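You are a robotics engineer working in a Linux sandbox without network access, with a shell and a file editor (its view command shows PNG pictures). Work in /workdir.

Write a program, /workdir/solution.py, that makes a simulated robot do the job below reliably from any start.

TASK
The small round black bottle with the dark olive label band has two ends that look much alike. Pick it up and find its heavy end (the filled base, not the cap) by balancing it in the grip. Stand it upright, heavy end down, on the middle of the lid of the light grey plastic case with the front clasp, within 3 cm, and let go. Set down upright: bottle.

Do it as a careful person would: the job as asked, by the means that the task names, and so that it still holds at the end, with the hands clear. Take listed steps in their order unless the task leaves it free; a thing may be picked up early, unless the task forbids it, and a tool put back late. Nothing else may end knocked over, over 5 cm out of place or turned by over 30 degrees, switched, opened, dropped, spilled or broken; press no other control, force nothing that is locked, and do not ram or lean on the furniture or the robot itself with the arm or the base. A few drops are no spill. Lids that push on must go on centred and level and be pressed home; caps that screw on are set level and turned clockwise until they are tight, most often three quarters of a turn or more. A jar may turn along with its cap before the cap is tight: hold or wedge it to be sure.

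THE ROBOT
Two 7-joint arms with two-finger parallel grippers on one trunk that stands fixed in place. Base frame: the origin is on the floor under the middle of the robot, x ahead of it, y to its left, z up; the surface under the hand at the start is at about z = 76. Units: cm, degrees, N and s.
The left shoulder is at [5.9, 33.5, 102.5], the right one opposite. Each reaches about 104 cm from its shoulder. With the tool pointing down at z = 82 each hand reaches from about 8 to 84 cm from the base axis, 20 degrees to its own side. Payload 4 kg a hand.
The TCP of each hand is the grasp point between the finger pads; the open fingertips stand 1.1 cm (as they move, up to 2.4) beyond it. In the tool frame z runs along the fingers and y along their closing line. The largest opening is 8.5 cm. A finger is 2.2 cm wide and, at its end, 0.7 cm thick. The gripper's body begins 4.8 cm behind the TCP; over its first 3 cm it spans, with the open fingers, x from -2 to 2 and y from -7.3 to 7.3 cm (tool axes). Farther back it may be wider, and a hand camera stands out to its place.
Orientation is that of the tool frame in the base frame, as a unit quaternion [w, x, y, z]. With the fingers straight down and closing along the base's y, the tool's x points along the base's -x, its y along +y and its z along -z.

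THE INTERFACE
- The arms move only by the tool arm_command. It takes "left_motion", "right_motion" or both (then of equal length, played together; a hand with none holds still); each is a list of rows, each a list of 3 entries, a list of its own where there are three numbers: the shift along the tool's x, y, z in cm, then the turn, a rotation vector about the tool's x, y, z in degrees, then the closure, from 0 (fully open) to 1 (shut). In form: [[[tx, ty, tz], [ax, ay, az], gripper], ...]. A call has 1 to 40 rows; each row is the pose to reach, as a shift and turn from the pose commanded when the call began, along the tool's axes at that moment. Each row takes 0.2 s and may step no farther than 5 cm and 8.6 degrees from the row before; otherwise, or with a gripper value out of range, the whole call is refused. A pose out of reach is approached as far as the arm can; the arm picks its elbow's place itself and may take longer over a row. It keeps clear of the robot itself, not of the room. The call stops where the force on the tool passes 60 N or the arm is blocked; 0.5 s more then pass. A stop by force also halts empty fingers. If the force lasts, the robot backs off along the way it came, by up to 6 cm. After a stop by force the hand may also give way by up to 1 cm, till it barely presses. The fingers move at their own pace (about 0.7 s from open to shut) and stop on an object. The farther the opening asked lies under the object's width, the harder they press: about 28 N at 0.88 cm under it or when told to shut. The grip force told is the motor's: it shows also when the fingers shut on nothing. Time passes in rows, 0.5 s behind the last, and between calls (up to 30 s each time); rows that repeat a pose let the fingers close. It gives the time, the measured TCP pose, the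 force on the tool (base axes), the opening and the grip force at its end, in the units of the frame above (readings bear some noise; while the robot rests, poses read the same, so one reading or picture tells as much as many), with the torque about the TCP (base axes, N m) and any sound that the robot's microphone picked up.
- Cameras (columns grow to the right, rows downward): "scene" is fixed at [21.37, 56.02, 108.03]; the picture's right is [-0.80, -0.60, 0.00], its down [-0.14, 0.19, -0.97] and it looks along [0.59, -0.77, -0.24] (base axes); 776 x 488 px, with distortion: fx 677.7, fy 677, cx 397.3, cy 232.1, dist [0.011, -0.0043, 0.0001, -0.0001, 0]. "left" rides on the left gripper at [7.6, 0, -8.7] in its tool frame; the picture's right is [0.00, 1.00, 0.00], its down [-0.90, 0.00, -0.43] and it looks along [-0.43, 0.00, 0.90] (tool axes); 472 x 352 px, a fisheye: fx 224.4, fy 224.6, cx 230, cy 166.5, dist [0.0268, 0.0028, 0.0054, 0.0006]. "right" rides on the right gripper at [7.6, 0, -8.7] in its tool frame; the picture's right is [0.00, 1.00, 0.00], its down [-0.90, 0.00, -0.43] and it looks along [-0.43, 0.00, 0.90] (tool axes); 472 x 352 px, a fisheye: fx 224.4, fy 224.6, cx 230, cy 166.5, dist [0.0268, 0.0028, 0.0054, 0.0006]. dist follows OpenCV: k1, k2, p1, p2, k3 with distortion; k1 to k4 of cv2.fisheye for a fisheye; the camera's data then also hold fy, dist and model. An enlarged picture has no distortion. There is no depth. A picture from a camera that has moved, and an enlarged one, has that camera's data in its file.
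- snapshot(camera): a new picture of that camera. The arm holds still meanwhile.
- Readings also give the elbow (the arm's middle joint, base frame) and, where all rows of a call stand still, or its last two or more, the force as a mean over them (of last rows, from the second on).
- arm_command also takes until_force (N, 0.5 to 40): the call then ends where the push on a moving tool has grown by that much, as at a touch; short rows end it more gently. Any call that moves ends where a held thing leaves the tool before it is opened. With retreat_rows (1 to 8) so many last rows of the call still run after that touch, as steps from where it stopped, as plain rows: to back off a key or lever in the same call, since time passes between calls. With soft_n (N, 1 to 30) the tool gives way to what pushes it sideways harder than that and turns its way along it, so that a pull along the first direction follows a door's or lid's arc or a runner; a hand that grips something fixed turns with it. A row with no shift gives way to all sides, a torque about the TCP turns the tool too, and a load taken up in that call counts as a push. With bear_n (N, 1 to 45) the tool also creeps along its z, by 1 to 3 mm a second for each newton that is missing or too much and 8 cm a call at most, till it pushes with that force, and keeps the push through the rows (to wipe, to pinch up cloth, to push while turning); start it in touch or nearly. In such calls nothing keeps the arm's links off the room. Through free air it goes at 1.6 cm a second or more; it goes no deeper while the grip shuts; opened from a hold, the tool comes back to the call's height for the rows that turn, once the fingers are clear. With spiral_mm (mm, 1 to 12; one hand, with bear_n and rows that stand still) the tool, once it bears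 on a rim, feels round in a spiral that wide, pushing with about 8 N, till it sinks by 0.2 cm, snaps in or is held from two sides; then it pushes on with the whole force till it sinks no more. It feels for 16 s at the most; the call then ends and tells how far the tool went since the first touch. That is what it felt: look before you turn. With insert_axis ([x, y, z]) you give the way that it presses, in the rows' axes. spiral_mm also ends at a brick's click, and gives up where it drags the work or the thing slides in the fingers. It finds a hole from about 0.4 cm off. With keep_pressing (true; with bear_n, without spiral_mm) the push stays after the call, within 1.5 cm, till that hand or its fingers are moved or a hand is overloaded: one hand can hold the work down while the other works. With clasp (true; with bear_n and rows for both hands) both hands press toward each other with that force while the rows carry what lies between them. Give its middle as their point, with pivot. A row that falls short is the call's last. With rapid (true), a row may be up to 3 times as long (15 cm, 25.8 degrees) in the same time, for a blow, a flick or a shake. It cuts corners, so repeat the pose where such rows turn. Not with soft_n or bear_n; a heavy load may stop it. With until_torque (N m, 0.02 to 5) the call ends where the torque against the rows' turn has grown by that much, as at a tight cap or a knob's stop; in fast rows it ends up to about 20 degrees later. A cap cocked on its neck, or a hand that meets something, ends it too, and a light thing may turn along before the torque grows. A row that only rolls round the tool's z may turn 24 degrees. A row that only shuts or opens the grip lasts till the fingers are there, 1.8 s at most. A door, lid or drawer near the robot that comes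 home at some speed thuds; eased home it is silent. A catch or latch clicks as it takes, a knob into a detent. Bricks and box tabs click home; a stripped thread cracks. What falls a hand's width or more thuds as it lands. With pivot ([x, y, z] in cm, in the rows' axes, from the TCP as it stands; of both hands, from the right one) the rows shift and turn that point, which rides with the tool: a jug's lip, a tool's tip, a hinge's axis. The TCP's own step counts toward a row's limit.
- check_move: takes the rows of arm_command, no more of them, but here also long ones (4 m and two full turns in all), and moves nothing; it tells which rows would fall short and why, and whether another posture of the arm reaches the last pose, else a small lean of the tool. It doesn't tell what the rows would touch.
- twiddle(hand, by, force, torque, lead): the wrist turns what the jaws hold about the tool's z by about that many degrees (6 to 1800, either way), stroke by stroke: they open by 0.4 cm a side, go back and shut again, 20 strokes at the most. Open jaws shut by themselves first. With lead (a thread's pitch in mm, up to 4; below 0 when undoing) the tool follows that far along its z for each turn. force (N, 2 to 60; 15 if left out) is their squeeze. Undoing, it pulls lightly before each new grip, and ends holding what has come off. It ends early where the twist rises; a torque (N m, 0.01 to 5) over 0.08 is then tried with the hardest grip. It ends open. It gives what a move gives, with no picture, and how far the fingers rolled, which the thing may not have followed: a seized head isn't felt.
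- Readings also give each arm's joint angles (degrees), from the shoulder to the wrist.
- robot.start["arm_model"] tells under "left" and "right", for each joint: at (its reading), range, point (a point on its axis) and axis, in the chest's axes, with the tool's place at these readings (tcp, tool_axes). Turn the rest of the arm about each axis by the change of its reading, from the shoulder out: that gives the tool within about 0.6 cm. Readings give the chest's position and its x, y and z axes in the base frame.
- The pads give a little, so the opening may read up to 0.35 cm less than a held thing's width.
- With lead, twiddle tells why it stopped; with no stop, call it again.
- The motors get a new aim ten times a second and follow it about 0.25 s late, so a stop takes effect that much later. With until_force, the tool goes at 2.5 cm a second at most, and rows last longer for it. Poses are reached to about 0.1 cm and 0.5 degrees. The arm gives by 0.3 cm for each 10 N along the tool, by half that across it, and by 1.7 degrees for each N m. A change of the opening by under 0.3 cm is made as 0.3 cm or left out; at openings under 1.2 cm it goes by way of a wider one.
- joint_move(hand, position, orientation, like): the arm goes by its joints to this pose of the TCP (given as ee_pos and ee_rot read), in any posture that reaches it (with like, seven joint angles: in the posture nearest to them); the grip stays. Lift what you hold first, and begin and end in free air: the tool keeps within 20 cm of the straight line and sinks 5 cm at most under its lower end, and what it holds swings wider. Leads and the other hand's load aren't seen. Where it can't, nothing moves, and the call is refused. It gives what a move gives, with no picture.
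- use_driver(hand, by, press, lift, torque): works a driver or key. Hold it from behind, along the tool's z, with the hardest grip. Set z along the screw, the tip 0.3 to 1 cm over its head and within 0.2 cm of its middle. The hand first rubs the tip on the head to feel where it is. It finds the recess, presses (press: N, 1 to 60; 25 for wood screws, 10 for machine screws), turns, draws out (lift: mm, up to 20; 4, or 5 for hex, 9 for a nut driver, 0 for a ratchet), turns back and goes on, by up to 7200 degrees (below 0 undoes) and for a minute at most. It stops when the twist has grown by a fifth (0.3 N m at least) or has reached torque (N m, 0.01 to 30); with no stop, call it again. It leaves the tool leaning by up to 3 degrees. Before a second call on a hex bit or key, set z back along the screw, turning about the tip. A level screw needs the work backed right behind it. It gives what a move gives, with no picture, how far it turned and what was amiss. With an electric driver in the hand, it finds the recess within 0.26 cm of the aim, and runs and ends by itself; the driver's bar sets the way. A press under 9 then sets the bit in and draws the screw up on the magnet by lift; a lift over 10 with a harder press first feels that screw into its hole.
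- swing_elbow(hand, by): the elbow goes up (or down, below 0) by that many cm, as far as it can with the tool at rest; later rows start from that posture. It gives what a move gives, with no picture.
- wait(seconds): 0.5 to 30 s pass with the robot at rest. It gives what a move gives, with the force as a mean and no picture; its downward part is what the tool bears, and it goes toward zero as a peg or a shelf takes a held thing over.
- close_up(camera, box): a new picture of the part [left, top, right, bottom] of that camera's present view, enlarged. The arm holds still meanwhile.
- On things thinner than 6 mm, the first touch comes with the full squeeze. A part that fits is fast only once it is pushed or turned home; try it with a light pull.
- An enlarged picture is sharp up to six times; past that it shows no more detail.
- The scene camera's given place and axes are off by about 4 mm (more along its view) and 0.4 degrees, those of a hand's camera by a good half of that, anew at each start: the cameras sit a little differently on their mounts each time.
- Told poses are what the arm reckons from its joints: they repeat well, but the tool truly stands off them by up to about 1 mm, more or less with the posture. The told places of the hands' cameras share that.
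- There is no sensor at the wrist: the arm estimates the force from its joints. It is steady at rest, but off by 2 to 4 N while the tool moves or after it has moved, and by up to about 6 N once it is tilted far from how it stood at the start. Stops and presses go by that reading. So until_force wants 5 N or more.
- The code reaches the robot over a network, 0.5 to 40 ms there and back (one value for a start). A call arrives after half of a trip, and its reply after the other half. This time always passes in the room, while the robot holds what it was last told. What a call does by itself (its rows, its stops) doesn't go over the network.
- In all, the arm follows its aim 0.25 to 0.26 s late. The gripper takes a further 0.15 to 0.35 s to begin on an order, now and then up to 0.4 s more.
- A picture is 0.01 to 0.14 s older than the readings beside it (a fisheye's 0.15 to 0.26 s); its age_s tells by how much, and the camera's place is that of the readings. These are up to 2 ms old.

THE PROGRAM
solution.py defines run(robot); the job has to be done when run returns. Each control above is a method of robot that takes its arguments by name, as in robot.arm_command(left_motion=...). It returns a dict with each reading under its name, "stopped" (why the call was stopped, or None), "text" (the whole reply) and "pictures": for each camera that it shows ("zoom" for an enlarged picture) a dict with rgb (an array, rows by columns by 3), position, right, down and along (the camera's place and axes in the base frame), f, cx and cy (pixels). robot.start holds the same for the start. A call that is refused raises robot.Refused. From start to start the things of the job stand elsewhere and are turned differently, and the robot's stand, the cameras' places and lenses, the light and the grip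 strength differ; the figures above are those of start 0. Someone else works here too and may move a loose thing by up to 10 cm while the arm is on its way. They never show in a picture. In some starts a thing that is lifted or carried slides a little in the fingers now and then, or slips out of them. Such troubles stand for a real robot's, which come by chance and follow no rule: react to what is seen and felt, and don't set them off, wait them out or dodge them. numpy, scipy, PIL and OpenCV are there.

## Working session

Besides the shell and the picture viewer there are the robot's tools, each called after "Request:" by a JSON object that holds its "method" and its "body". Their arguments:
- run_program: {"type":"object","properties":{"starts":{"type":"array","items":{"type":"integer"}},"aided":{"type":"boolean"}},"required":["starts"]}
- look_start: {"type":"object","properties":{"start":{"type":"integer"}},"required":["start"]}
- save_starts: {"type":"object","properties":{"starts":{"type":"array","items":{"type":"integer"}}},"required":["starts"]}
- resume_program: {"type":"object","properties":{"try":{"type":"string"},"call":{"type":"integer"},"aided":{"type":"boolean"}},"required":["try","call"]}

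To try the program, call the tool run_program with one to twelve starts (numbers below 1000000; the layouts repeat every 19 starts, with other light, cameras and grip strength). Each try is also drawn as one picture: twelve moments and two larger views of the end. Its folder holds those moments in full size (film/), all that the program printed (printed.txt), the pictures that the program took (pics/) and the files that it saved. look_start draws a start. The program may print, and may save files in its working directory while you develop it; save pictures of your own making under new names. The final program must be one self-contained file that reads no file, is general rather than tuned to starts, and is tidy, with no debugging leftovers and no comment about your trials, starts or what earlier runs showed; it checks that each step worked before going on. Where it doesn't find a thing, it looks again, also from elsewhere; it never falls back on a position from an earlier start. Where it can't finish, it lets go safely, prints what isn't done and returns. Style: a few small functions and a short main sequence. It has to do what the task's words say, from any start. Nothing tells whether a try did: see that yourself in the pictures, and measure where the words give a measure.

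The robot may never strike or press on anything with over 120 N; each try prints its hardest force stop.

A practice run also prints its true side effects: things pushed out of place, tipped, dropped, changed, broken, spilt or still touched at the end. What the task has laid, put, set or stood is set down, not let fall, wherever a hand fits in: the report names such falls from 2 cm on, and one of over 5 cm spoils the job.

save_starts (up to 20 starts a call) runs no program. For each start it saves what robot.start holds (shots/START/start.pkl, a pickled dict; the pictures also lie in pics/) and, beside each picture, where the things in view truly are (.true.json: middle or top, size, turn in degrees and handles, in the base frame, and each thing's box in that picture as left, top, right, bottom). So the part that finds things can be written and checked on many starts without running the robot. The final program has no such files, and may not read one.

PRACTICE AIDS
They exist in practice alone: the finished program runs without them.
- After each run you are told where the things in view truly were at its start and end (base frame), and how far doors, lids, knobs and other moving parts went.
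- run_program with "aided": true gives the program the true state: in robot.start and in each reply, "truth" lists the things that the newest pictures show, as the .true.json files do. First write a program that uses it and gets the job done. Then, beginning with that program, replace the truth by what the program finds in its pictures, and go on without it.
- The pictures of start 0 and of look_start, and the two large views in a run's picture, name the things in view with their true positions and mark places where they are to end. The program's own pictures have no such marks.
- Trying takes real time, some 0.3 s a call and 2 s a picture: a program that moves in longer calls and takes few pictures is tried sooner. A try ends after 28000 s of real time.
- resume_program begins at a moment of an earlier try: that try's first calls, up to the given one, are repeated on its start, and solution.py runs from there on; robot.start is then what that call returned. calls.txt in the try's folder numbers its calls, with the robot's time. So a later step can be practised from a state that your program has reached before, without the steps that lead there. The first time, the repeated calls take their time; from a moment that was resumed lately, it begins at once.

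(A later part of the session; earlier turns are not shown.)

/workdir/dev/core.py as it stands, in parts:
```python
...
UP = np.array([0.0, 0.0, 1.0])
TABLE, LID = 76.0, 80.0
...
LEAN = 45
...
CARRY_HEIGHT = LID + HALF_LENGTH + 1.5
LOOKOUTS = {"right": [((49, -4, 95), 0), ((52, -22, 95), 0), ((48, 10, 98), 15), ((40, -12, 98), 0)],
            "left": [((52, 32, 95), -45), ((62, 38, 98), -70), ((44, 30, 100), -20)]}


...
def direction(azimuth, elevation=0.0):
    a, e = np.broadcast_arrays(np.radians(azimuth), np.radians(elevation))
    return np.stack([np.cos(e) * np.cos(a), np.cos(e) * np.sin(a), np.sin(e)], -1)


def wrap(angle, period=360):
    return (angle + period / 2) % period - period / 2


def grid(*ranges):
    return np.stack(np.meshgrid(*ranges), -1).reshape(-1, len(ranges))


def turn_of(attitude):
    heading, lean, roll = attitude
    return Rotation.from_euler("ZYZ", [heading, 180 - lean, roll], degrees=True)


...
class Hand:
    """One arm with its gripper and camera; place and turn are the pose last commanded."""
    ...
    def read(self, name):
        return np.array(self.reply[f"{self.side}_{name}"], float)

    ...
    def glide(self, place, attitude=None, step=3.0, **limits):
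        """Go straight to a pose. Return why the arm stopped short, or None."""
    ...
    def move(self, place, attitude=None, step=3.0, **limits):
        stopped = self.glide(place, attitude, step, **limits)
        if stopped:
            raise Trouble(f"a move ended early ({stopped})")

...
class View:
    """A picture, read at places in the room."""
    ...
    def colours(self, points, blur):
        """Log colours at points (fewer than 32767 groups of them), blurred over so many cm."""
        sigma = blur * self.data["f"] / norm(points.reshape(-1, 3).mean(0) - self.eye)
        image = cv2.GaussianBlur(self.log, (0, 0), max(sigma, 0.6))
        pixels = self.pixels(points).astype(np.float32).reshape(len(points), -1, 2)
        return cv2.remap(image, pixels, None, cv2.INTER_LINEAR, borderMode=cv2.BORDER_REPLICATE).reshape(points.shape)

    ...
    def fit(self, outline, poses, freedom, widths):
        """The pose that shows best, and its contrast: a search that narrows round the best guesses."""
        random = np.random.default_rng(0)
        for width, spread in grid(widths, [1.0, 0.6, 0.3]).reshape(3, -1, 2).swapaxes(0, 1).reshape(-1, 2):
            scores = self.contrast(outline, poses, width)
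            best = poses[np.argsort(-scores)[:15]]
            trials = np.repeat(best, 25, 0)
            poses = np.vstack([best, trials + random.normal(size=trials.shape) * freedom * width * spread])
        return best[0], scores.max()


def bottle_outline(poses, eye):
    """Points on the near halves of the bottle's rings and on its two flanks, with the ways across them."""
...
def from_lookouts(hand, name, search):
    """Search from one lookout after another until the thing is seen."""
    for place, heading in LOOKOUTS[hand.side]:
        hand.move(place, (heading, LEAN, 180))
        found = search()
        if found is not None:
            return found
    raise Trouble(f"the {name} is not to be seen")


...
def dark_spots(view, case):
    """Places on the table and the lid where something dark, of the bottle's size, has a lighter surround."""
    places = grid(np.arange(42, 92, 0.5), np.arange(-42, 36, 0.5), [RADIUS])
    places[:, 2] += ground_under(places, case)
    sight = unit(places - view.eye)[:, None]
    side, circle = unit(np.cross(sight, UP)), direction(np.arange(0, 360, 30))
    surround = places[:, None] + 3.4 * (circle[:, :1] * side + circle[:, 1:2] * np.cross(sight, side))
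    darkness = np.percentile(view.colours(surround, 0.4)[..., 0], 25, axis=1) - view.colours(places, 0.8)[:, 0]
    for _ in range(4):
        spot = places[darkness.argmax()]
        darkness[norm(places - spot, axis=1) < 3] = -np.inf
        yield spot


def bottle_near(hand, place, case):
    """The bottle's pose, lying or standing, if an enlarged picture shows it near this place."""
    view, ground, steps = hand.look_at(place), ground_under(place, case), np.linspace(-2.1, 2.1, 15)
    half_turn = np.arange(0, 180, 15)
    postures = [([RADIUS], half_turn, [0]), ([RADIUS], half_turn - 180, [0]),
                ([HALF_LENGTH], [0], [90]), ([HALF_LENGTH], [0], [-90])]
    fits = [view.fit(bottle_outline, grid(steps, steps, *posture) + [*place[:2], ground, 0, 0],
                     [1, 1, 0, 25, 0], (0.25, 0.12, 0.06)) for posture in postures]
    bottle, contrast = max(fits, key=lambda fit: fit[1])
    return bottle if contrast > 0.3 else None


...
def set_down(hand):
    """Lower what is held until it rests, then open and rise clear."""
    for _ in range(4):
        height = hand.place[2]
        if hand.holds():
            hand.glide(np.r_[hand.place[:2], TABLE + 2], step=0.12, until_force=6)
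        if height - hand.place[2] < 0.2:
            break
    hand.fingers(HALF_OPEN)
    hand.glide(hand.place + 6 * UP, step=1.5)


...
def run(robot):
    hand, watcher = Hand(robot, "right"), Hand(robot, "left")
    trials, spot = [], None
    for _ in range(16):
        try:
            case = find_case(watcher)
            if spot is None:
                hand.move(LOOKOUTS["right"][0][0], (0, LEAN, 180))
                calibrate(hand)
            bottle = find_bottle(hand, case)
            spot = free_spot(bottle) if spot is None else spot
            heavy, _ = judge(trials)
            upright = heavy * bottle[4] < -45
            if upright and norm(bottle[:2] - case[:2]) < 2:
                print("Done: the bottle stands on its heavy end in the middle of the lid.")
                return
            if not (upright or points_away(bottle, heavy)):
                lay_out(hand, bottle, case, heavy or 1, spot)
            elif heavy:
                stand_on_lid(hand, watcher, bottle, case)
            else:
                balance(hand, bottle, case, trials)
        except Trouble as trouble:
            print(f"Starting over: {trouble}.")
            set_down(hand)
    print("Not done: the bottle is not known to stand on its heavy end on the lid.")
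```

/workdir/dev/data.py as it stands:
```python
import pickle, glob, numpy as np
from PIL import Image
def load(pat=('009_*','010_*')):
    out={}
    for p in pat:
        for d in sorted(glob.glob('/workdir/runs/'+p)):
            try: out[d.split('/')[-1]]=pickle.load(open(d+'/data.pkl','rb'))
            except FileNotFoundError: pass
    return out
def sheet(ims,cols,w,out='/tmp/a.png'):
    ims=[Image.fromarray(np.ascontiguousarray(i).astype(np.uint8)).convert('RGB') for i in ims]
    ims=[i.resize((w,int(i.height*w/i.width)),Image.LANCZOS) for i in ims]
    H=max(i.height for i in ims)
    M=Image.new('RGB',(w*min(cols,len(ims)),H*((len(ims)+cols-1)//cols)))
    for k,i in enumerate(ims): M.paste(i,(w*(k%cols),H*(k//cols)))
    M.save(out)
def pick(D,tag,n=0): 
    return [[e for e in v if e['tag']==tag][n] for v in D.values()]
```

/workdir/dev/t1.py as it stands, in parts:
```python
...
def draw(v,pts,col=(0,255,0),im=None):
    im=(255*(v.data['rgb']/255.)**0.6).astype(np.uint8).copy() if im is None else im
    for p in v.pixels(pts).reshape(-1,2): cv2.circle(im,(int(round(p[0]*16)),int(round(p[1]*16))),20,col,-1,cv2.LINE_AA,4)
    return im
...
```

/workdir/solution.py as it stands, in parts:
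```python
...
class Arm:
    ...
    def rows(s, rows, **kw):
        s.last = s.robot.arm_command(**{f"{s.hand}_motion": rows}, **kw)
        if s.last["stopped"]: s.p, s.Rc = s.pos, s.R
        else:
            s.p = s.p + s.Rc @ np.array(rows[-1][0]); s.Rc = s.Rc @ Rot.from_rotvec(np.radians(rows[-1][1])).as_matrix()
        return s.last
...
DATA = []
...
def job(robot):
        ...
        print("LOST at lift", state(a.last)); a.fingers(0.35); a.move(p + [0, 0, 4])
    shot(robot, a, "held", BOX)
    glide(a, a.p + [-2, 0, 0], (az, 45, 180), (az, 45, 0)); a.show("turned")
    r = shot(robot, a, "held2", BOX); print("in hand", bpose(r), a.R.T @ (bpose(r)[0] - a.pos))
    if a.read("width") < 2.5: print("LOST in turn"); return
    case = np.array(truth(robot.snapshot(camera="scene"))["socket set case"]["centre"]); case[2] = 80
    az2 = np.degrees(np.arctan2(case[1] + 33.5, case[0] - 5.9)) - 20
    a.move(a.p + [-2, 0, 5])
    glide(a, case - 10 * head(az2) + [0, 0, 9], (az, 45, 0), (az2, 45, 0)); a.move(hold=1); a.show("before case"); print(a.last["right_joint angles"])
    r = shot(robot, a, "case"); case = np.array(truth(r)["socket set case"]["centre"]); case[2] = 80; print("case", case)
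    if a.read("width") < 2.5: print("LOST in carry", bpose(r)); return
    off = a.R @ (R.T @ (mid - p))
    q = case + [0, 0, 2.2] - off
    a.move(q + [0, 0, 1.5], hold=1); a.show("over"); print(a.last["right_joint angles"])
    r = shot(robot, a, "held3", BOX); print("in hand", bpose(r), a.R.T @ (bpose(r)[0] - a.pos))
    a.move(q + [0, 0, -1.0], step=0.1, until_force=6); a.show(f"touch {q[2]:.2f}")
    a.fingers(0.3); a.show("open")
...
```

```bash
cd /workdir/dev; python - <<'E'
s=open('core.py').read()
s=s.replace("np.percentile(view.colours(surround, 0.4)[..., 0], 25, axis=1)","np.percentile(view.colours(surround, 0.4)[..., 0], 5, axis=1)")
s=s.replace("""    for _ in range(4):
        spot = places""","""    for _ in range(5):
        spot = places""")
s=s.replace("np.linspace(-2.1, 2.1, 15)","np.linspace(-2.4, 2.4, 17)")
s=s.replace("""        for width, spread in grid(widths, [1.0, 0.6, 0.3]).reshape(3, -1, 2).swapaxes(0, 1).reshape(-1, 2):
""","""        for spread, width in grid([1.0, 0.6, 0.3], widths):
""")
open('core.py','w').write(s)
E
cat > harness.py <<'E'

# ======================= development harness =======================
import pickle, builtins, traceback
np.set_printoptions(precision=2, suppress=True, linewidth=200)
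_LOG = open("log.txt", "w"); DATA = []; ST = {"truth": {}, "t": 0}
def print(*a, **k):
    builtins.print(f"[{ST['t']:.0f}]", *a, **k, file=_LOG); _LOG.flush()
class Spy:
    def __init__(s, r): s.r = r; s.start = r.start; s.Refused = r.Refused
    def __getattr__(s, n):
        f = getattr(s.r, n)
        def g(**k):
            o = f(**k)
            if "t" in o: ST["t"] = o["t"]
            if n in ("snapshot", "close_up"):
                ST["truth"] = {t["name"]: t for t in o.get("truth", [])}
                ST["pic"] = list(o["pictures"].values())[0]
            if o.get("stopped"): print("   stopped:", o["stopped"], o.get("right_ee_pos"))
            if n == "check_move" and "every row is in reach" not in o["text"]: print("   check:", o["text"][:400])
            return o
        return g
def tpose():
    T = ST["truth"]
    if "flux bottle" not in T: return None
    az, el = T["flux bottle"]["yaw"] + 90, T["flux bottle"]["tilt"] - 90
    b = np.array(T["flux bottle"]["centre"]); u = direction(az, el)
    if "flux bottle cap" in T:
        c = np.array(T["flux bottle cap"]["centre"])
        if abs(el) < 60 and (b - c) @ u < 0: az += 180; u = direction(az, el)
        return np.r_[(b - 0.2 * u + c + 1.4 * u) / 2, wrap(az), el]
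    return np.r_[b - 0.2 * u, wrap(az), el]
_fit = View.fit; FITS = []
def _spyfit(s, *a):
    o = _fit(s, *a); FITS.append(o); return o
View.fit = _spyfit
def keep(tag, hand, **k):
    DATA.append(dict(tag=tag, pic=ST["pic"], truth={n: t for n, t in ST["truth"].items() if n in ("flux bottle", "flux bottle cap", "socket set case")}, tpose=tpose(), err=hand.turn.apply(hand.camera_error), place=hand.place, att=hand.attitude, **k))
_near = bottle_near
def bottle_near(hand, place, case):
    FITS.clear(); o = _near(hand, place, case); t = tpose()
    print("   near", place[:2], "->", o, "err", None if o is None or t is None else np.r_[(o - t)[:3], wrap(o[3:] - t[3:])], "truth" if o is None else "", t if o is None else "", np.array([f[1] for f in FITS]))
    keep("near", hand, at=place, case=case, out=o); return o
_case = find_case
def find_case(hand):
    FITS.clear(); o = _case(hand); T = ST["truth"].get("socket set case")
    print("   case", o, "err", None if T is None else o[:2] - T["centre"][:2], np.array([f[1] for f in FITS])); keep("case", hand, out=o); return o
_spots = dark_spots
def dark_spots(view, case):
    DATA.append(dict(tag="survey", pic=ST["pic"], tpose=tpose(), case=case)); return _spots(view, case)
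_law = lift_and_watch
def lift_and_watch(hand, bottle, lever):
    t0 = tpose(); o = _law(hand, bottle, lever); t = tpose()
    if t is not None and t0 is not None: print("   LIFT", f"lever {lever:.2f} swing {o[0]:.1f} slide {o[1]:.1f} true {t[4]-t0[4]:.0f} dz {t[2]-t0[2]:.2f}")
    keep("lifted", hand, bottle=bottle, lever=lever, out=o); return o
_sq = Hand.squeeze
def _spysq(s):
    o = _sq(s); print(f"   sq {s.closure:.3f} {o:.2f}"); return o
Hand.squeeze = _spysq
_cal = calibrate
def calibrate(hand):
    FITS.clear(); _cal(hand); print("   calib", hand.camera_error, FITS[-1][1]); keep("pads", hand)
for _n in ("lay_out", "stand_on_lid", "balance", "set_down"):
    def _mk(f, n):
        def g(*a): print(">>", n); return f(*a)
        return g
    globals()[_n] = _mk(globals()[_n], _n)
_run = run
def scenario(robot): pass
def run(robot):
    robot = Spy(robot)
    try:
        scenario(robot); _run(robot)
    except Exception: print(traceback.format_exc())
    finally: pickle.dump(DATA, open("data.pkl", "wb"))
E
cat core.py harness.py > ../solution.py; python -c "
import core; print(core.grid([1,.6,.3],[5,6]))"
```

```text
[[1.  5. ]
 [0.6 5. ]
 [0.3 5. ]
 [1.  6. ]
 [0.6 6. ]
 [0.3 6. ]]
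```

Request:
{"method": "run_program", "body": {"starts": [32,33], "aided": true}}

```text
start 32: the program ran to its end; ended at 18 s after 51 calls; force stops 0; side effects: none; picture: runs/011_start32/film.png
truly, at the start (base frame, cm): flux bottle middle [73.1, -6.6, 77.6], turned -93.0 degrees; socket set case middle [76.8, 13.5, 78.0], turned -14.0 degrees; flux bottle cap middle [71.5, -6.5, 77.7], turned -93.0 degrees; desk display middle [82.0, -7.0, 81.0], turned -91.0 degrees; loyalty card middle [92.4, 31.4, 76.0], turned -101.0 degrees
truly, at the end (base frame, cm): flux bottle middle [73.1, -6.6, 77.6], turned -93.0 degrees; socket set case middle [76.8, 13.5, 78.0], turned -14.0 degrees; loyalty card middle [92.4, 31.4, 76.0], turned -101.0 degrees; flux bottle cap middle [71.5, -6.5, 77.7], turned -93.0 degrees

start 33: the program ran to its end; ended at 20 s after 52 calls; force stops 0; side effects: none; picture: runs/011_start33/film.png
truly, at the start (base frame, cm): flux bottle middle [73.1, -11.6, 77.6], turned -93.0 degrees; socket set case middle [74.5, 10.5, 78.0], turned 9.0 degrees; flux bottle cap middle [71.5, -11.5, 77.7], turned -93.0 degrees; desk display middle [82.0, -12.0, 81.0], turned -91.0 degrees; extension cord middle [92.0, -20.3, 76.4]; loyalty card middle [92.4, 26.4, 76.0], turned -101.0 degrees
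truly, at the end (base frame, cm): flux bottle middle [73.1, -11.6, 77.6], turned -93.0 degrees; socket set case middle [74.5, 10.5, 78.0], turned 9.0 degrees; flux bottle cap middle [71.5, -11.5, 77.7], turned -93.0 degrees; loyalty card middle [92.4, 26.4, 76.0], turned -101.0 degrees
```

```bash
cd /workdir; head -8 runs/011_start32/log.txt; head -8 runs/011_start32/calls.txt | cut -c1-300
```

```text
[0]    check: left hand would fall short: row 12, 13, 14, 15, 16, 17, 18, 19, 20 (row 12: joint 6, 7 at its end (1 is at the shoulder); short by 0.2 cm and 6.0 degrees; another posture of the arm reaches the last pose)
[0] Starting over: a move ended early (the pose is out of reach).
[0] >> set_down
[3]    check: left hand would fall short: row 12, 13, 14, 15, 16, 17, 18, 19, 20 (row 12: joint 6, 7 at its end (1 is at the shoulder); short by 0.2 cm and 6.0 degrees; another posture of the arm reaches the last pose)
[3] Starting over: a move ended early (the pose is out of reach).
[3] >> set_down
[6]    check: left hand would fall short: row 12, 13, 14, 15, 16, 17, 18, 19, 20 (row 12: joint 6, 7 at its end (1 is at the shoulder); short by 0.2 cm and 6.0 degrees; another posture of the arm reaches the last pose)
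[6] Starting over: a move ended early (the pose is out of reach).
1 0.1 s check_move
2 1.2 s arm_command
3 1.2 s check_move
4 3.0 s arm_command
5 3.0 s check_move
6 3.7 s arm_command
7 3.8 s check_move
8 5.5 s arm_command
```

```bash
cd /workdir/dev; python - <<'E'
import pickle
s=pickle.load(open('/workdir/shots/0/start.pkl','rb'))
for side in ('left','right'):
    m=s['arm_model'][side]
    print(side, {k:(v if k!='joints' else [(j['at'],j['range']) for j in v]) for k,v in m.items()} if isinstance(m,dict) else m)
E
cat > x1.py <<'E'
def run(robot):
    h = Hand(robot, "left")
    for place, att in [((52,32,95),(-45,45,-180)),((52,32,95),(-45,45,180)),((52,32,95),(-20,45,180)),((52,32,95),(-20,45,-180)),((52,32,95),(0,45,180)),((50,25,95),(-30,45,-180)),((62,38,98),(-70,45,-180)),((44,30,100),(-20,45,-180)),((58,32,100),(-45,30,-90)),((58,32,100),(-45,30,90)),((58,32,100),(-45,45,-90)),((58,32,100),(-45,45,90))]:
        path = np.linspace(np.r_[h.place, 0,0,0], np.r_[place, att], 41)[1:]
        back = h.turn.inv(); rows=[]
        for pose in path:
            rv=(back * turn_of(pose[3:])).as_rotvec(degrees=True)
            rows.append([back.apply(pose[:3] - h.place).tolist(), rv.tolist(), 0])
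        try: t=robot.check_move(left_motion=rows)["text"]
        except Exception as e: t=str(e)
        print(place, att, t[-230:])
E
cat core.py harness.py x1.py > ../solution.py
```

```text
left {'at': [-9.52, 26.04, -38.21, 82.58, 16.22, 76.92, 150.48], 'range': [[-175.0, 175.0], [-126.0, 126.0], [-175.0, 175.0], [2.0, 145.0], [-175.0, 175.0], [-117.0, 117.0], [-175.0, 175.0]], 'point': [[6.0, 33.0, -12.84], [5.91, 33.53, 0.0], [14.91, 35.69, 18.9], [23.76, 36.66, 37.98], [41.16, 26.11, 33.44], [50.13, 21.01, 31.05], [50.13, 21.0, 14.3]], 'axis': [[0.0, 0.0, -1.0], [-0.1653, 0.9862, 0.0], [0.433, 0.0726, 0.8985], [0.4182, 0.8668, -0.2715], [0.8478, -0.4798, -0.226], [0.4926, 0.8702, 0.0005], [0.0005, 0.0003, -1.0]], 'slides': [False, False, False, False, False, False, False], 'tcp': [50.14, 21.0, 0.1], 'tool_axes': [[-1.0, -0.0001, -0.0005], [-0.0001, 1.0, 0.0003], [0.0005, 0.0003, -1.0]]}
right {'at': [-21.47, 43.43, -55.56, 78.97, 35.76, 75.96, 144.89], 'range': [[-175.0, 175.0], [-126.0, 126.0], [-175.0, 175.0], [2.0, 145.0], [-175.0, 175.0], [-117.0, 117.0], [-175.0, 175.0]], 'point': [[6.0, -33.0, -12.84], [5.8, -33.5, 0.0], [19.03, -39.39, 15.28], [32.26, -44.21, 30.92], [48.59, -32.11, 26.22], [56.99, -26.19, 23.65], [56.97, -26.17, 6.91]], 'axis': [[0.0, 0.0, 1.0], [0.3661, 0.9306, 0.0], [-0.6397, 0.2516, -0.7263], [-0.3504, 0.7455, 0.5669], [-0.7939, -0.5576, 0.2426], [-0.5748, 0.8183, 0.0001], [0.0001, 0.0, 1.0]], 'slides': [False, False, False, False, False, False, False], 'tcp': [56.97, -26.17, -7.3], 'tool_axes': [[-1.0, 0.0004, 0.0001], [0.0004, 1.0, 0.0], [-0.0001, 0.0, -1.0]]}
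```

Request:
{"method": "run_program", "body": {"starts": [32], "aided": true}}

```text
start 32: the program ran to its end; ended at 0 s after 12 calls; force stops 0; side effects: none; picture: runs/012_start32/film.png
truly, at the start (base frame, cm): flux bottle middle [73.1, -6.6, 77.6], turned -93.0 degrees; socket set case middle [76.8, 13.5, 78.0], turned -14.0 degrees; flux bottle cap middle [71.5, -6.5, 77.7], turned -93.0 degrees; desk display middle [82.0, -7.0, 81.0], turned -91.0 degrees; loyalty card middle [92.4, 31.4, 76.0], turned -101.0 degrees
truly, at the end (base frame, cm): flux bottle middle [73.1, -6.6, 77.6], turned -93.0 degrees; socket set case middle [76.8, 13.5, 78.0], turned -14.0 degrees; flux bottle cap middle [71.5, -6.5, 77.7], turned -93.0 degrees; desk display middle [82.0, -7.0, 81.0], turned -91.0 degrees; loyalty card middle [92.4, 31.4, 76.0], turned -101.0 degrees
```

```bash
cd /workdir; cat runs/012_start32/log.txt
```

```text
[0] (52, 32, 95) (-45, 45, -180) every row is in reach
[0] (52, 32, 95) (-45, 45, 180) : row 12, 13, 14, 15, 16, 17, 18, 19, 20, 21, 22, 23, 24, 25, 26, 27, 28, 29, 30, 31, 32, 33 (row 12: joint 6, 7 at its end (1 is at the shoulder); short by 0.1 cm and 5.0 degrees; another posture of the arm reaches the last pose)
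[0] (52, 32, 95) (-20, 45, 180) , 15, 16, 17, 18, 19, 20, 21, 22, 23, 24, 25, 26, 27, 28, 29, 30, 31, 32, 33, 34, 35, 36, 37 (row 14: joint 6, 7 at its end (1 is at the shoulder); short by 0.1 cm and 6.0 degrees; another posture of the arm reaches the last pose)
[0] (52, 32, 95) (-20, 45, -180) every row is in reach
[0] (52, 32, 95) (0, 45, 180) , 18, 19, 20, 21, 22, 23, 24, 25, 26, 27, 28, 29, 30, 31, 32, 33, 34, 35, 36, 37, 38, 39, 40 (row 16: joint 6, 7 at its end (1 is at the shoulder); short by 0.1 cm and 7.0 degrees; another posture of the arm reaches the last pose)
[0] (50, 25, 95) (-30, 45, -180) every row is in reach
[0] (62, 38, 98) (-70, 45, -180) every row is in reach
[0] (44, 30, 100) (-20, 45, -180) every row is in reach
[0] (58, 32, 100) (-45, 30, -90) every row is in reach
[0] (58, 32, 100) (-45, 30, 90) w 18, 19, 20, 21, 22, 23, 24, 25, 26, 27, 28, 29, 30, 31, 32, 33, 34, 35, 36, 37, 38, 39, 40 (row 18: joint 6, 7 at its end (1 is at the shoulder); short by 0.2 cm and 3.0 degrees; another posture of the arm reaches the last pose)
[0] (58, 32, 100) (-45, 45, -90) every row is in reach
[0] (58, 32, 100) (-45, 45, 90) : row 19, 20, 21, 22, 23, 24, 25, 26, 27, 28, 29, 30, 31, 32, 33, 34, 35, 36, 37, 38, 39, 40 (row 19: joint 6, 7 at its end (1 is at the shoulder); short by 0.2 cm and 5.0 degrees; another posture of the arm reaches the last pose)
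```

```bash
cd /workdir/dev; python - <<'E'
import pickle
for i in range(19):
    s=pickle.load(open(f'/workdir/shots/{i}/start.pkl','rb')); print(i,s['left_joint angles'],s['right_joint angles'])
s=open('core.py').read()
s=s.replace('''LOOKOUTS = {"right": [((49, -4, 95), 0), ((52, -22, 95), 0), ((48, 10, 98), 15), ((40, -12, 98), 0)],
            "left": [((52, 32, 95), -45), ((62, 38, 98), -70), ((44, 30, 100), -20)]}
''','''CLEAR_HEIGHT = LID + 10
LOOKOUTS = {"right": [((49, -4, 95), (0, LEAN, 180)), ((52, -22, 95), (0, LEAN, 180)),
                      ((50, 8, 98), (15, LEAN, 180)), ((40, -12, 98), (0, LEAN, 180))],
            "left": [((52, 32, 95), (-45, LEAN, -180)), ((62, 38, 98), (-70, LEAN, -180)),
                     ((44, 30, 100), (-20, LEAN, -180))]}
''')
s=s.replace('''    for place, heading in LOOKOUTS[hand.side]:
        hand.move(place, (heading, LEAN, 180))
''','''    for lookout in LOOKOUTS[hand.side]:
        hand.move(*lookout)
''')
s=s.replace('hand.move(LOOKOUTS["right"][0][0], (0, LEAN, 180))','hand.move(*LOOKOUTS["right"][0])')
s=s.replace("hand.glide(hand.place + 6 * UP, step=1.5)","hand.glide(np.r_[hand.place[:2], max(hand.place[2], CLEAR_HEIGHT)], step=1.5)")
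open('core.py','w').write(s)
E
cat core.py harness.py > ../solution.py
```

```text
0 [-9.5, 26.0, -38.2, 82.6, 16.2, 76.9, 150.5] [-21.5, 43.4, -55.6, 79.0, 35.8, 76.0, 144.9]
1 [-13.8, 36.3, -61.8, 74.5, 31.5, 86.9, 135.4] [-29.4, 45.5, -66.9, 82.9, 42.0, 79.0, 141.0]
2 [-16.7, 38.8, -62.1, 83.6, 34.5, 78.2, 132.9] [-31.2, 33.3, -73.1, 82.2, 31.8, 87.4, 139.6]
3 [-2.9, 22.9, -27.5, 78.3, 10.4, 81.3, 155.7] [-4.1, 32.6, -40.9, 80.1, 21.4, 75.1, 142.3]
4 [-3.2, 34.0, -40.0, 82.0, 22.2, 72.0, 141.1] [-19.5, 28.5, -54.2, 80.7, 23.0, 82.3, 145.6]
5 [-23.7, 42.7, -71.0, 88.8, 40.9, 78.1, 128.7] [-6.6, 31.7, -44.2, 77.9, 21.8, 79.0, 142.6]
6 [-9.3, 35.1, -45.6, 87.3, 26.2, 68.8, 139.3] [-34.7, 38.1, -78.5, 88.7, 37.5, 83.9, 134.4]
7 [3.1, 29.8, -28.3, 79.7, 14.0, 73.9, 147.9] [-35.2, 36.6, -78.3, 87.1, 35.8, 85.3, 136.2]
8 [-12.6, 23.7, -37.4, 85.6, 14.6, 75.6, 153.9] [-25.3, 27.6, -52.9, 92.4, 22.9, 71.6, 148.1]
9 [-4.7, 28.6, -34.1, 85.1, 16.5, 71.3, 148.6] [-21.3, 36.1, -55.6, 81.2, 29.7, 78.2, 145.0]
10 [-14.1, 22.2, -36.2, 87.4, 13.3, 74.9, 156.3] [-28.5, 42.0, -62.0, 80.1, 36.8, 79.3, 146.4]
11 [-6.3, 31.1, -44.1, 76.4, 21.5, 80.8, 143.0] [-11.4, 29.7, -47.9, 77.7, 21.8, 82.0, 144.3]
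12 [-27.0, 34.0, -46.6, 84.4, 25.3, 72.5, 157.6] [2.5, 21.2, -36.7, 84.1, 12.7, 78.8, 140.1]
13 [-5.7, 24.4, -32.2, 80.6, 13.0, 78.7, 153.2] [-18.6, 40.0, -53.5, 82.9, 32.6, 73.5, 142.3]
14 [-5.2, 30.5, -39.8, 79.9, 19.4, 76.7, 144.7] [-7.8, 31.7, -45.3, 79.0, 22.4, 78.3, 142.3]
15 [-8.6, 29.4, -42.2, 81.3, 19.8, 76.8, 145.7] [-21.7, 33.4, -61.6, 83.6, 29.4, 80.4, 139.3]
16 [-2.7, 21.0, -41.9, 85.8, 14.1, 78.6, 139.9] [-42.7, 37.0, -84.8, 90.1, 36.9, 86.7, 136.9]
17 [-21.5, 27.2, -53.8, 82.5, 21.9, 81.3, 147.4] [-1.7, 36.7, -41.9, 80.8, 24.8, 71.8, 137.9]
18 [-2.9, 30.5, -36.0, 81.7, 18.1, 73.6, 145.7] [-35.4, 36.1, -78.3, 86.7, 35.4, 85.8, 136.8]
```

Request:
{"method": "run_program", "body": {"starts": [32,35], "aided": true}}

```text
start 32: the program ran to its end; ended at 285 s after 472 calls; force stops 0; side effects: none; picture: runs/013_start32/film.png
truly, at the start (base frame, cm): flux bottle middle [73.1, -6.6, 77.6], turned -93.0 degrees; socket set case middle [76.8, 13.5, 78.0], turned -14.0 degrees; flux bottle cap middle [71.5, -6.5, 77.7], turned -93.0 degrees; desk display middle [82.0, -7.0, 81.0], turned -91.0 degrees; loyalty card middle [92.4, 31.4, 76.0], turned -101.0 degrees
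truly, at the end (base frame, cm): flux bottle middle [73.1, -6.6, 77.6], turned -93.0 degrees; socket set case middle [76.8, 13.5, 78.0], turned -14.0 degrees; flux bottle cap middle [71.5, -6.5, 77.7], turned -93.0 degrees; desk display middle [82.0, -7.0, 81.0], turned -91.0 degrees; extension cord middle [92.0, -15.3, 76.4]; extension cord middle [96.0, -1.7, 76.6]; long screwdriver middle [102.4, 8.0, 77.1], turned 67.0 degrees; screw bag middle [94.5, 13.9, 76.5], its own corners [[89.8, 12.5, 76.5], [95.9, 9.2, 76.4], [99.0, 15.1, 76.5], [93.1, 18.3, 76.6]], 100% lying open; mounting screw middle [94.3, 14.7, 76.3], turned 6.0 degrees; extension cord socket middle [99.2, -24.4, 77.2], turned 20.0 degrees; wire stripper middle [104.6, 4.9, 76.5], turned 68.0 degrees; wire stripper handle middle [105.6, 2.1, 76.5], turned to 0.0 degrees (shut 0.0, open 18.0); clamp strap middle [100.2, 15.9, 78.5], slid to 0.01 (shut 0.2, open 0.0); spinner wheel middle [109.3, -1.6, 76.7], turned to -0.0 degrees (shut 0.0, open 360.0); fidget spinner middle [109.3, -1.6, 76.7], turned 14.0 degrees; white dimmer knob middle [99.2, 22.6, 81.4], turned to 0.0 degrees (shut 0.0, open 300.0)
truly, parts that move: wire stripper handle turns from 0 (shut) to 18 (open) degrees: 0 at the start, 0 to 0 on the way, 0 at the end; spinner wheel turns from 0 (shut) to 360 (open) degrees: -0 at the start, -0 to -0 on the way, -0 at the end; near clamp screw turns from 720 (shut) to 0 (open) degrees: 0 at the start, 0 to 0 on the way, 0 at the end; clamp strap slides from 2 (shut) to 0 (open) mm: 0.1 at the start, 0.1 to 0.1 on the way, 0.1 at the end; white dimmer knob turns from 0 (shut) to 300 (open) degrees: 0 at the start, 0 to 0 on the way, 0 at the end

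start 35: the program ran to its end; ended at 401 s after 483 calls; force stops 0; side effects: none; picture: runs/013_start35/film.png
truly, at the start (base frame, cm): flux bottle middle [63.1, -16.6, 77.6], turned -93.0 degrees; socket set case middle [68.6, 4.4, 78.0], turned -81.0 degrees; flux bottle cap middle [61.5, -16.5, 77.7], turned -93.0 degrees; desk display middle [72.0, -17.0, 81.0], turned -91.0 degrees; loyalty card middle [82.4, 21.4, 76.0], turned -101.0 degrees; mounting screw middle [84.3, 4.7, 76.3], turned 6.0 degrees; white dimmer knob middle [89.2, 12.6, 81.4], turned to 0.0 degrees (shut 0.0, open 300.0); screw bag middle [84.5, 3.9, 76.5], its own corners [[79.8, 2.5, 76.5], [85.9, -0.8, 76.4], [89.0, 5.1, 76.5], [83.1, 8.3, 76.6]], 100% lying open; mounting screw middle [84.7, 3.7, 76.3], turned 13.0 degrees; white dimmer middle [89.2, 12.6, 79.3], turned -82.0 degrees; mounting screw middle [85.2, 2.8, 76.2], turned 18.0 degrees; white metal box middle [89.3, 11.8, 78.0], turned -82.0 degrees; near clamp screw middle [89.0, 5.8, 78.7], turned to 0.0 degrees (shut 720.0, open 0.0); narrow screw tin lid middle [91.7, 26.6, 83.4], turned -90.0 degrees; plastic vial middle [86.3, 30.8, 76.4], turned -86.0 degrees
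truly, at the end (base frame, cm): flux bottle middle [62.9, -16.5, 77.6], turned -94.0 degrees; socket set case middle [68.6, 4.4, 78.0], turned -81.0 degrees; flux bottle cap middle [61.4, -16.4, 77.7], turned -94.0 degrees; desk display middle [72.0, -17.0, 81.0], turned -91.0 degrees; extension cord middle [82.0, -25.3, 76.4]; extension cord middle [86.0, -11.7, 76.6]; long screwdriver middle [92.4, -2.0, 77.1], turned 67.0 degrees; screw bag middle [84.5, 3.9, 76.5], its own corners [[79.8, 2.5, 76.5], [85.9, -0.8, 76.4], [89.0, 5.1, 76.5], [83.1, 8.3, 76.6]], 100% lying open; mounting screw middle [85.2, 2.8, 76.2], turned 18.0 degrees; mounting screw middle [84.7, 3.7, 76.3], turned 13.0 degrees; black patch cable middle [78.3, 44.1, 76.3]; mounting screw middle [84.3, 4.7, 76.3], turned 6.0 degrees; extension cord socket middle [89.2, -34.4, 77.2], turned 20.0 degrees; wire stripper middle [94.6, -5.1, 76.5], turned 68.0 degrees; loyalty card middle [82.4, 21.4, 76.0], turned -101.0 degrees; near clamp screw middle [89.0, 5.8, 78.7], turned to 0.0 degrees (shut 720.0, open 0.0)
truly, parts that move: white dimmer knob turns from 0 (shut) to 300 (open) degrees: 0 at the start, 0 to 0 on the way, 0 at the end; near clamp screw turns from 720 (shut) to 0 (open) degrees: 0 at the start, 0 to 0 on the way, 0 at the end; wire stripper handle turns from 0 (shut) to 18 (open) degrees: 0 at the start, 0 to 0 on the way, 0 at the end; second plate screw turns from 1080 (shut) to 0 (open) degrees: 1080 at the start, 1080 to 1080 on the way, 1080 at the end
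```

```bash
cd /workdir; cut -c1-190 runs/013_start32/log.txt | head -90
```

```text
[9]    case [ 77.21  13.15  80.   -14.01] err [ 0.41 -0.35] [0.78]
[18]    calib [0.33 0.04 0.19] 0.5657659
[19]    near [71. -6.] -> None err None truth [72.9  -6.58 77.64 -3.   -1.  ] [0.27 0.19 0.14 0.16]
[19]    near [ 45. -17.] -> None err None truth [72.9  -6.58 77.64 -3.   -1.  ] [0.24 0.2  0.13 0.13]
[19]    near [45.   9.5] -> None err None truth [72.9  -6.58 77.64 -3.   -1.  ] [0.16 0.18 0.12 0.12]
[19]    near [ 54. -28.] -> None err None truth [72.9  -6.58 77.64 -3.   -1.  ] [0.23 0.3  0.12 0.13]
[19]    near [54.  23.5] -> None err None truth [72.9  -6.58 77.64 -3.   -1.  ] [0.17 0.16 0.11 0.15]
[24]    near [71.5 -7.5] -> [  71.61   -6.55   77.67 -183.9     0.  ] err [ -1.29   0.03   0.03 179.1    1.  ]   [0.37 0.4  0.14 0.16]
[24] >> balance
[28]    near [71.61 -6.55] -> [72.93 -6.6  77.67 -3.4   0.  ] err [ 0.03 -0.02  0.03 -0.4   1.  ]   [0.57 0.32 0.11 0.1 ]
[28] Starting over: the bottle is no longer where it was.
[28] >> set_down
[32]    case [ 77.24  13.23  80.   -14.31] err [ 0.44 -0.27] [0.78]
[36]    near [71.5 -6. ] -> None err None truth [72.9  -6.58 77.64 -3.   -1.  ] [0.26 0.26 0.15 0.16]
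[36]    near [ 47.  -12.5] -> None err None truth [72.9  -6.58 77.64 -3.   -1.  ] [0.27 0.26 0.15 0.14]
[36]    near [ 53.5 -27.5] -> None err None truth [72.9  -6.58 77.64 -3.   -1.  ] [0.25 0.27 0.13 0.14]
[36]    near [54.  23.5] -> None err None truth [72.9  -6.58 77.64 -3.   -1.  ] [0.17 0.16 0.12 0.13]
[36]    near [47.   4.5] -> None err None truth [72.9  -6.58 77.64 -3.   -1.  ] [0.21 0.21 0.12 0.12]
[41]    near [71.5 -7.5] -> [  71.62   -6.46   77.67 -184.14    0.  ] err [ -1.28   0.12   0.03 178.86   1.  ]   [0.41 0.41 0.14 0.17]
[41] >> balance
[45]    near [71.62 -6.46] -> [72.91 -6.58 77.67 -3.14  0.  ] err [ 0.01  0.    0.03 -0.14  1.  ]   [0.58 0.31 0.11 0.11]
[45] Starting over: the bottle is no longer where it was.
[45] >> set_down
[49]    case [ 77.26  13.22  80.   166.02] err [ 0.46 -0.28] [0.77]
[53]    near [71. -6.] -> None err None truth [72.9  -6.58 77.64 -3.   -1.  ] [0.26 0.26 0.15 0.16]
[53]    near [ 47.  -12.5] -> None err None truth [72.9  -6.58 77.64 -3.   -1.  ] [0.25 0.24 0.15 0.14]
[53]    near [ 53.5 -27.5] -> None err None truth [72.9  -6.58 77.64 -3.   -1.  ] [0.25 0.29 0.12 0.14]
[53]    near [54.  23.5] -> None err None truth [72.9  -6.58 77.64 -3.   -1.  ] [0.17 0.15 0.13 0.12]
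[53]    near [47.   4.5] -> None err None truth [72.9  -6.58 77.64 -3.   -1.  ] [0.22 0.16 0.12 0.11]
[58]    near [71.5 -7.5] -> [ 71.63  -6.45  77.67 176.1    0.  ] err [ -1.27   0.13   0.03 179.1    1.  ]   [0.4  0.4  0.11 0.17]
[58] >> balance
[62]    near [71.63 -6.45] -> [72.92 -6.49 77.67 -3.36  0.  ] err [ 0.02  0.09  0.03 -0.36  1.  ]   [0.58 0.31 0.1  0.1 ]
[62] Starting over: the bottle is no longer where it was.
[62] >> set_down
[66]    case [ 77.28  13.25  80.   164.92] err [ 0.48 -0.25] [0.77]
[69]    near [71. -6.] -> None err None truth [72.9  -6.58 77.64 -3.   -1.  ] [0.26 0.19 0.15 0.15]
[69]    near [ 47.  -12.5] -> None err None truth [72.9  -6.58 77.64 -3.   -1.  ] [0.26 0.28 0.15 0.17]
[69]    near [ 53.5 -27.5] -> None err None truth [72.9  -6.58 77.64 -3.   -1.  ] [0.25 0.28 0.11 0.13]
[69]    near [54.  23.5] -> None err None truth [72.9  -6.58 77.64 -3.   -1.  ] [0.17 0.19 0.13 0.13]
[69]    near [47.   4.5] -> None err None truth [72.9  -6.58 77.64 -3.   -1.  ] [0.21 0.16 0.13 0.11]
[74]    near [71.5 -7.5] -> [  71.64   -6.45   77.67 -183.44    0.  ] err [ -1.26   0.13   0.03 179.56   1.  ]   [0.35 0.39 0.13 0.16]
[74] >> balance
[79]    near [71.64 -6.45] -> [72.91 -6.52 77.67 -3.36  0.  ] err [ 0.01  0.06  0.03 -0.36  1.  ]   [0.58 0.28 0.1  0.1 ]
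[79] Starting over: the bottle is no longer where it was.
[79] >> set_down
[83]    case [ 77.27  13.22  80.   165.77] err [ 0.47 -0.28] [0.78]
[86]    near [71. -6.] -> None err None truth [72.9  -6.58 77.64 -3.   -1.  ] [0.26 0.22 0.15 0.16]
[86]    near [ 47.  -12.5] -> None err None truth [72.9  -6.58 77.64 -3.   -1.  ] [0.25 0.27 0.15 0.14]
[86]    near [ 53.5 -27.5] -> None err None truth [72.9  -6.58 77.64 -3.   -1.  ] [0.26 0.26 0.12 0.14]
[86]    near [54.  23.5] -> None err None truth [72.9  -6.58 77.64 -3.   -1.  ] [0.17 0.16 0.14 0.13]
[86]    near [47.   4.5] -> None err None truth [72.9  -6.58 77.64 -3.   -1.  ] [0.21 0.19 0.12 0.12]
[91]    near [71.5 -7.5] -> [  71.6    -6.48   77.67 -184.      0.  ] err [ -1.3    0.1    0.03 179.     1.  ]   [0.4  0.4  0.13 0.17]
[91] >> balance
[95]    near [71.6  -6.48] -> [72.92 -6.53 77.67 -3.16  0.  ] err [ 0.02  0.05  0.03 -0.16  1.  ]   [0.57 0.31 0.1  0.1 ]
[95] Starting over: the bottle is no longer where it was.
[95] >> set_down
[99]    case [ 77.26  13.26  80.   165.56] err [ 0.46 -0.24] [0.77]
[102]    near [71. -6.] -> None err None truth [72.9  -6.58 77.64 -3.   -1.  ] [0.27 0.27 0.15 0.16]
[102]    near [ 47. -12.] -> None err None truth [72.9  -6.58 77.64 -3.   -1.  ] [0.25 0.24 0.15 0.14]
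[102]    near [ 53.5 -27.5] -> None err None truth [72.9  -6.58 77.64 -3.   -1.  ] [0.25 0.29 0.13 0.14]
[102]    near [54.  23.5] -> None err None truth [72.9  -6.58 77.64 -3.   -1.  ] [0.17 0.16 0.12 0.13]
[102]    near [47.   4.5] -> None err None truth [72.9  -6.58 77.64 -3.   -1.  ] [0.21 0.21 0.12 0.11]
[107]    near [71.5 -7.5] -> [  71.62   -6.55   77.67 -184.44    0.  ] err [ -1.28   0.03   0.03 178.56   1.  ]   [0.36 0.39 0.14 0.17]
[107] >> balance
[111]    near [71.62 -6.55] -> [72.93 -6.55 77.67 -3.36  0.  ] err [ 0.03  0.03  0.03 -0.36  1.  ]   [0.58 0.28 0.11 0.11]
[111] Starting over: the bottle is no longer where it was.
[111] >> set_down
[115]    case [ 77.27  13.26  80.   165.23] err [ 0.47 -0.24] [0.76]
[118]    near [71. -6.] -> None err None truth [72.9  -6.58 77.64 -3.   -1.  ] [0.27 0.22 0.14 0.16]
[118]    near [ 47.  -12.5] -> None err None truth [72.9  -6.58 77.64 -3.   -1.  ] [0.19 0.28 0.15 0.14]
[118]    near [ 54.  -28.5] -> None err None truth [72.9  -6.58 77.64 -3.   -1.  ] [0.2  0.26 0.12 0.14]
[118]    near [54.  23.5] -> None err None truth [72.9  -6.58 77.64 -3.   -1.  ] [0.18 0.17 0.13 0.13]
[118]    near [47.   4.5] -> None err None truth [72.9  -6.58 77.64 -3.   -1.  ] [0.22 0.16 0.12 0.11]
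[123]    near [71.5 -7.5] -> [ 71.6   -6.49  77.67 176.12   0.  ] err [ -1.3    0.09   0.03 179.12   1.  ]   [0.41 0.41 0.14 0.16]
[123] >> balance
[128]    near [71.6  -6.49] -> [72.94 -6.49 77.67 -3.14  0.  ] err [ 0.05  0.09  0.03 -0.14  1.  ]   [0.58 0.32 0.1  0.1 ]
[128] Starting over: the bottle is no longer where it was.
[128] >> set_down
[132]    case [ 77.26  13.23  80.   165.56] err [ 0.46 -0.27] [0.77]
[135]    near [71. -6.] -> None err None truth [72.9  -6.58 77.64 -3.   -1.  ] [0.26 0.26 0.15 0.17]
[135]    near [ 47. -12.] -> None err None truth [72.9  -6.58 77.64 -3.   -1.  ] [0.26 0.25 0.15 0.14]
[135]    near [ 54.  -28.5] -> None err None truth [72.9  -6.58 77.64 -3.   -1.  ] [0.19 0.18 0.12 0.13]
[135]    near [54. 24.] -> None err None truth [72.9  -6.58 77.64 -3.   -1.  ] [0.17 0.18 0.13 0.13]
[135]    near [47.   4.5] -> None err None truth [72.9  -6.58 77.64 -3.   -1.  ] [0.21 0.21 0.12 0.12]
[141]    near [71.5 -7.5] -> [  71.58   -6.47   77.67 -183.8     0.  ] err [ -1.32   0.11   0.03 179.2    1.  ]   [0.39 0.4  0.14 0.16]
[141] >> balance
[145]    near [71.58 -6.47] -> [72.94 -6.49 77.67 -3.56  0.  ] err [ 0.04  0.09  0.03 -0.56  1.  ]   [0.59 0.29 0.1  0.1 ]
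[145] Starting over: the bottle is no longer where it was.
[145] >> set_down
[149]    case [ 77.24  13.23  80.   165.4 ] err [ 0.44 -0.27] [0.78]
```

```bash
cd /workdir/dev; cat > t8.py <<'E'
from data import *; from core import *; from t1 import draw
np.set_printoptions(precision=2, suppress=True, linewidth=200)
D=load(['013_*']); ims=[]
for name,E in D.items():
    L=[e for e in E if e['tag']=='near' and e['tpose'] is not None and norm(e['at'][:2]-e['tpose'][:2])<3.5]
    seen=set()
    for e in L:
        k=tuple(np.round(e['place']/5))
        if k in seen: continue
        seen.add(k); v=View(e['pic'],e['err']); print(name,e['place'],e['pic']['rgb'].shape,e['pic']['f'])
        ims+= [e['pic']['rgb'],draw(v,bottle_outline(e['tpose'][None],v.eye)[0])]
    ims+=[[e for e in E if e['tag']=='case'][0]['pic']['rgb']]
sheet(ims[:12],4,380)
E
python t8.py
```

```text
013_start32 [49. -4. 95.] (472, 472, 3) 1157.8
013_start32 [ 52. -22.  95.] (472, 472, 3) 1013.4
013_start32 [70.59 -6.48 83.2 ] (472, 472, 3) 718.1
013_start35 [49. -4. 95.] (472, 472, 3) 1117.9
013_start35 [ 60.9  -16.44  83.2 ] (472, 472, 3) 714.5
013_start35 [ 61.4  -16.43  79.67] (472, 472, 3) 565.7
013_start35 [ 63.   -16.49  79.67] (472, 472, 3) 527.3
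```

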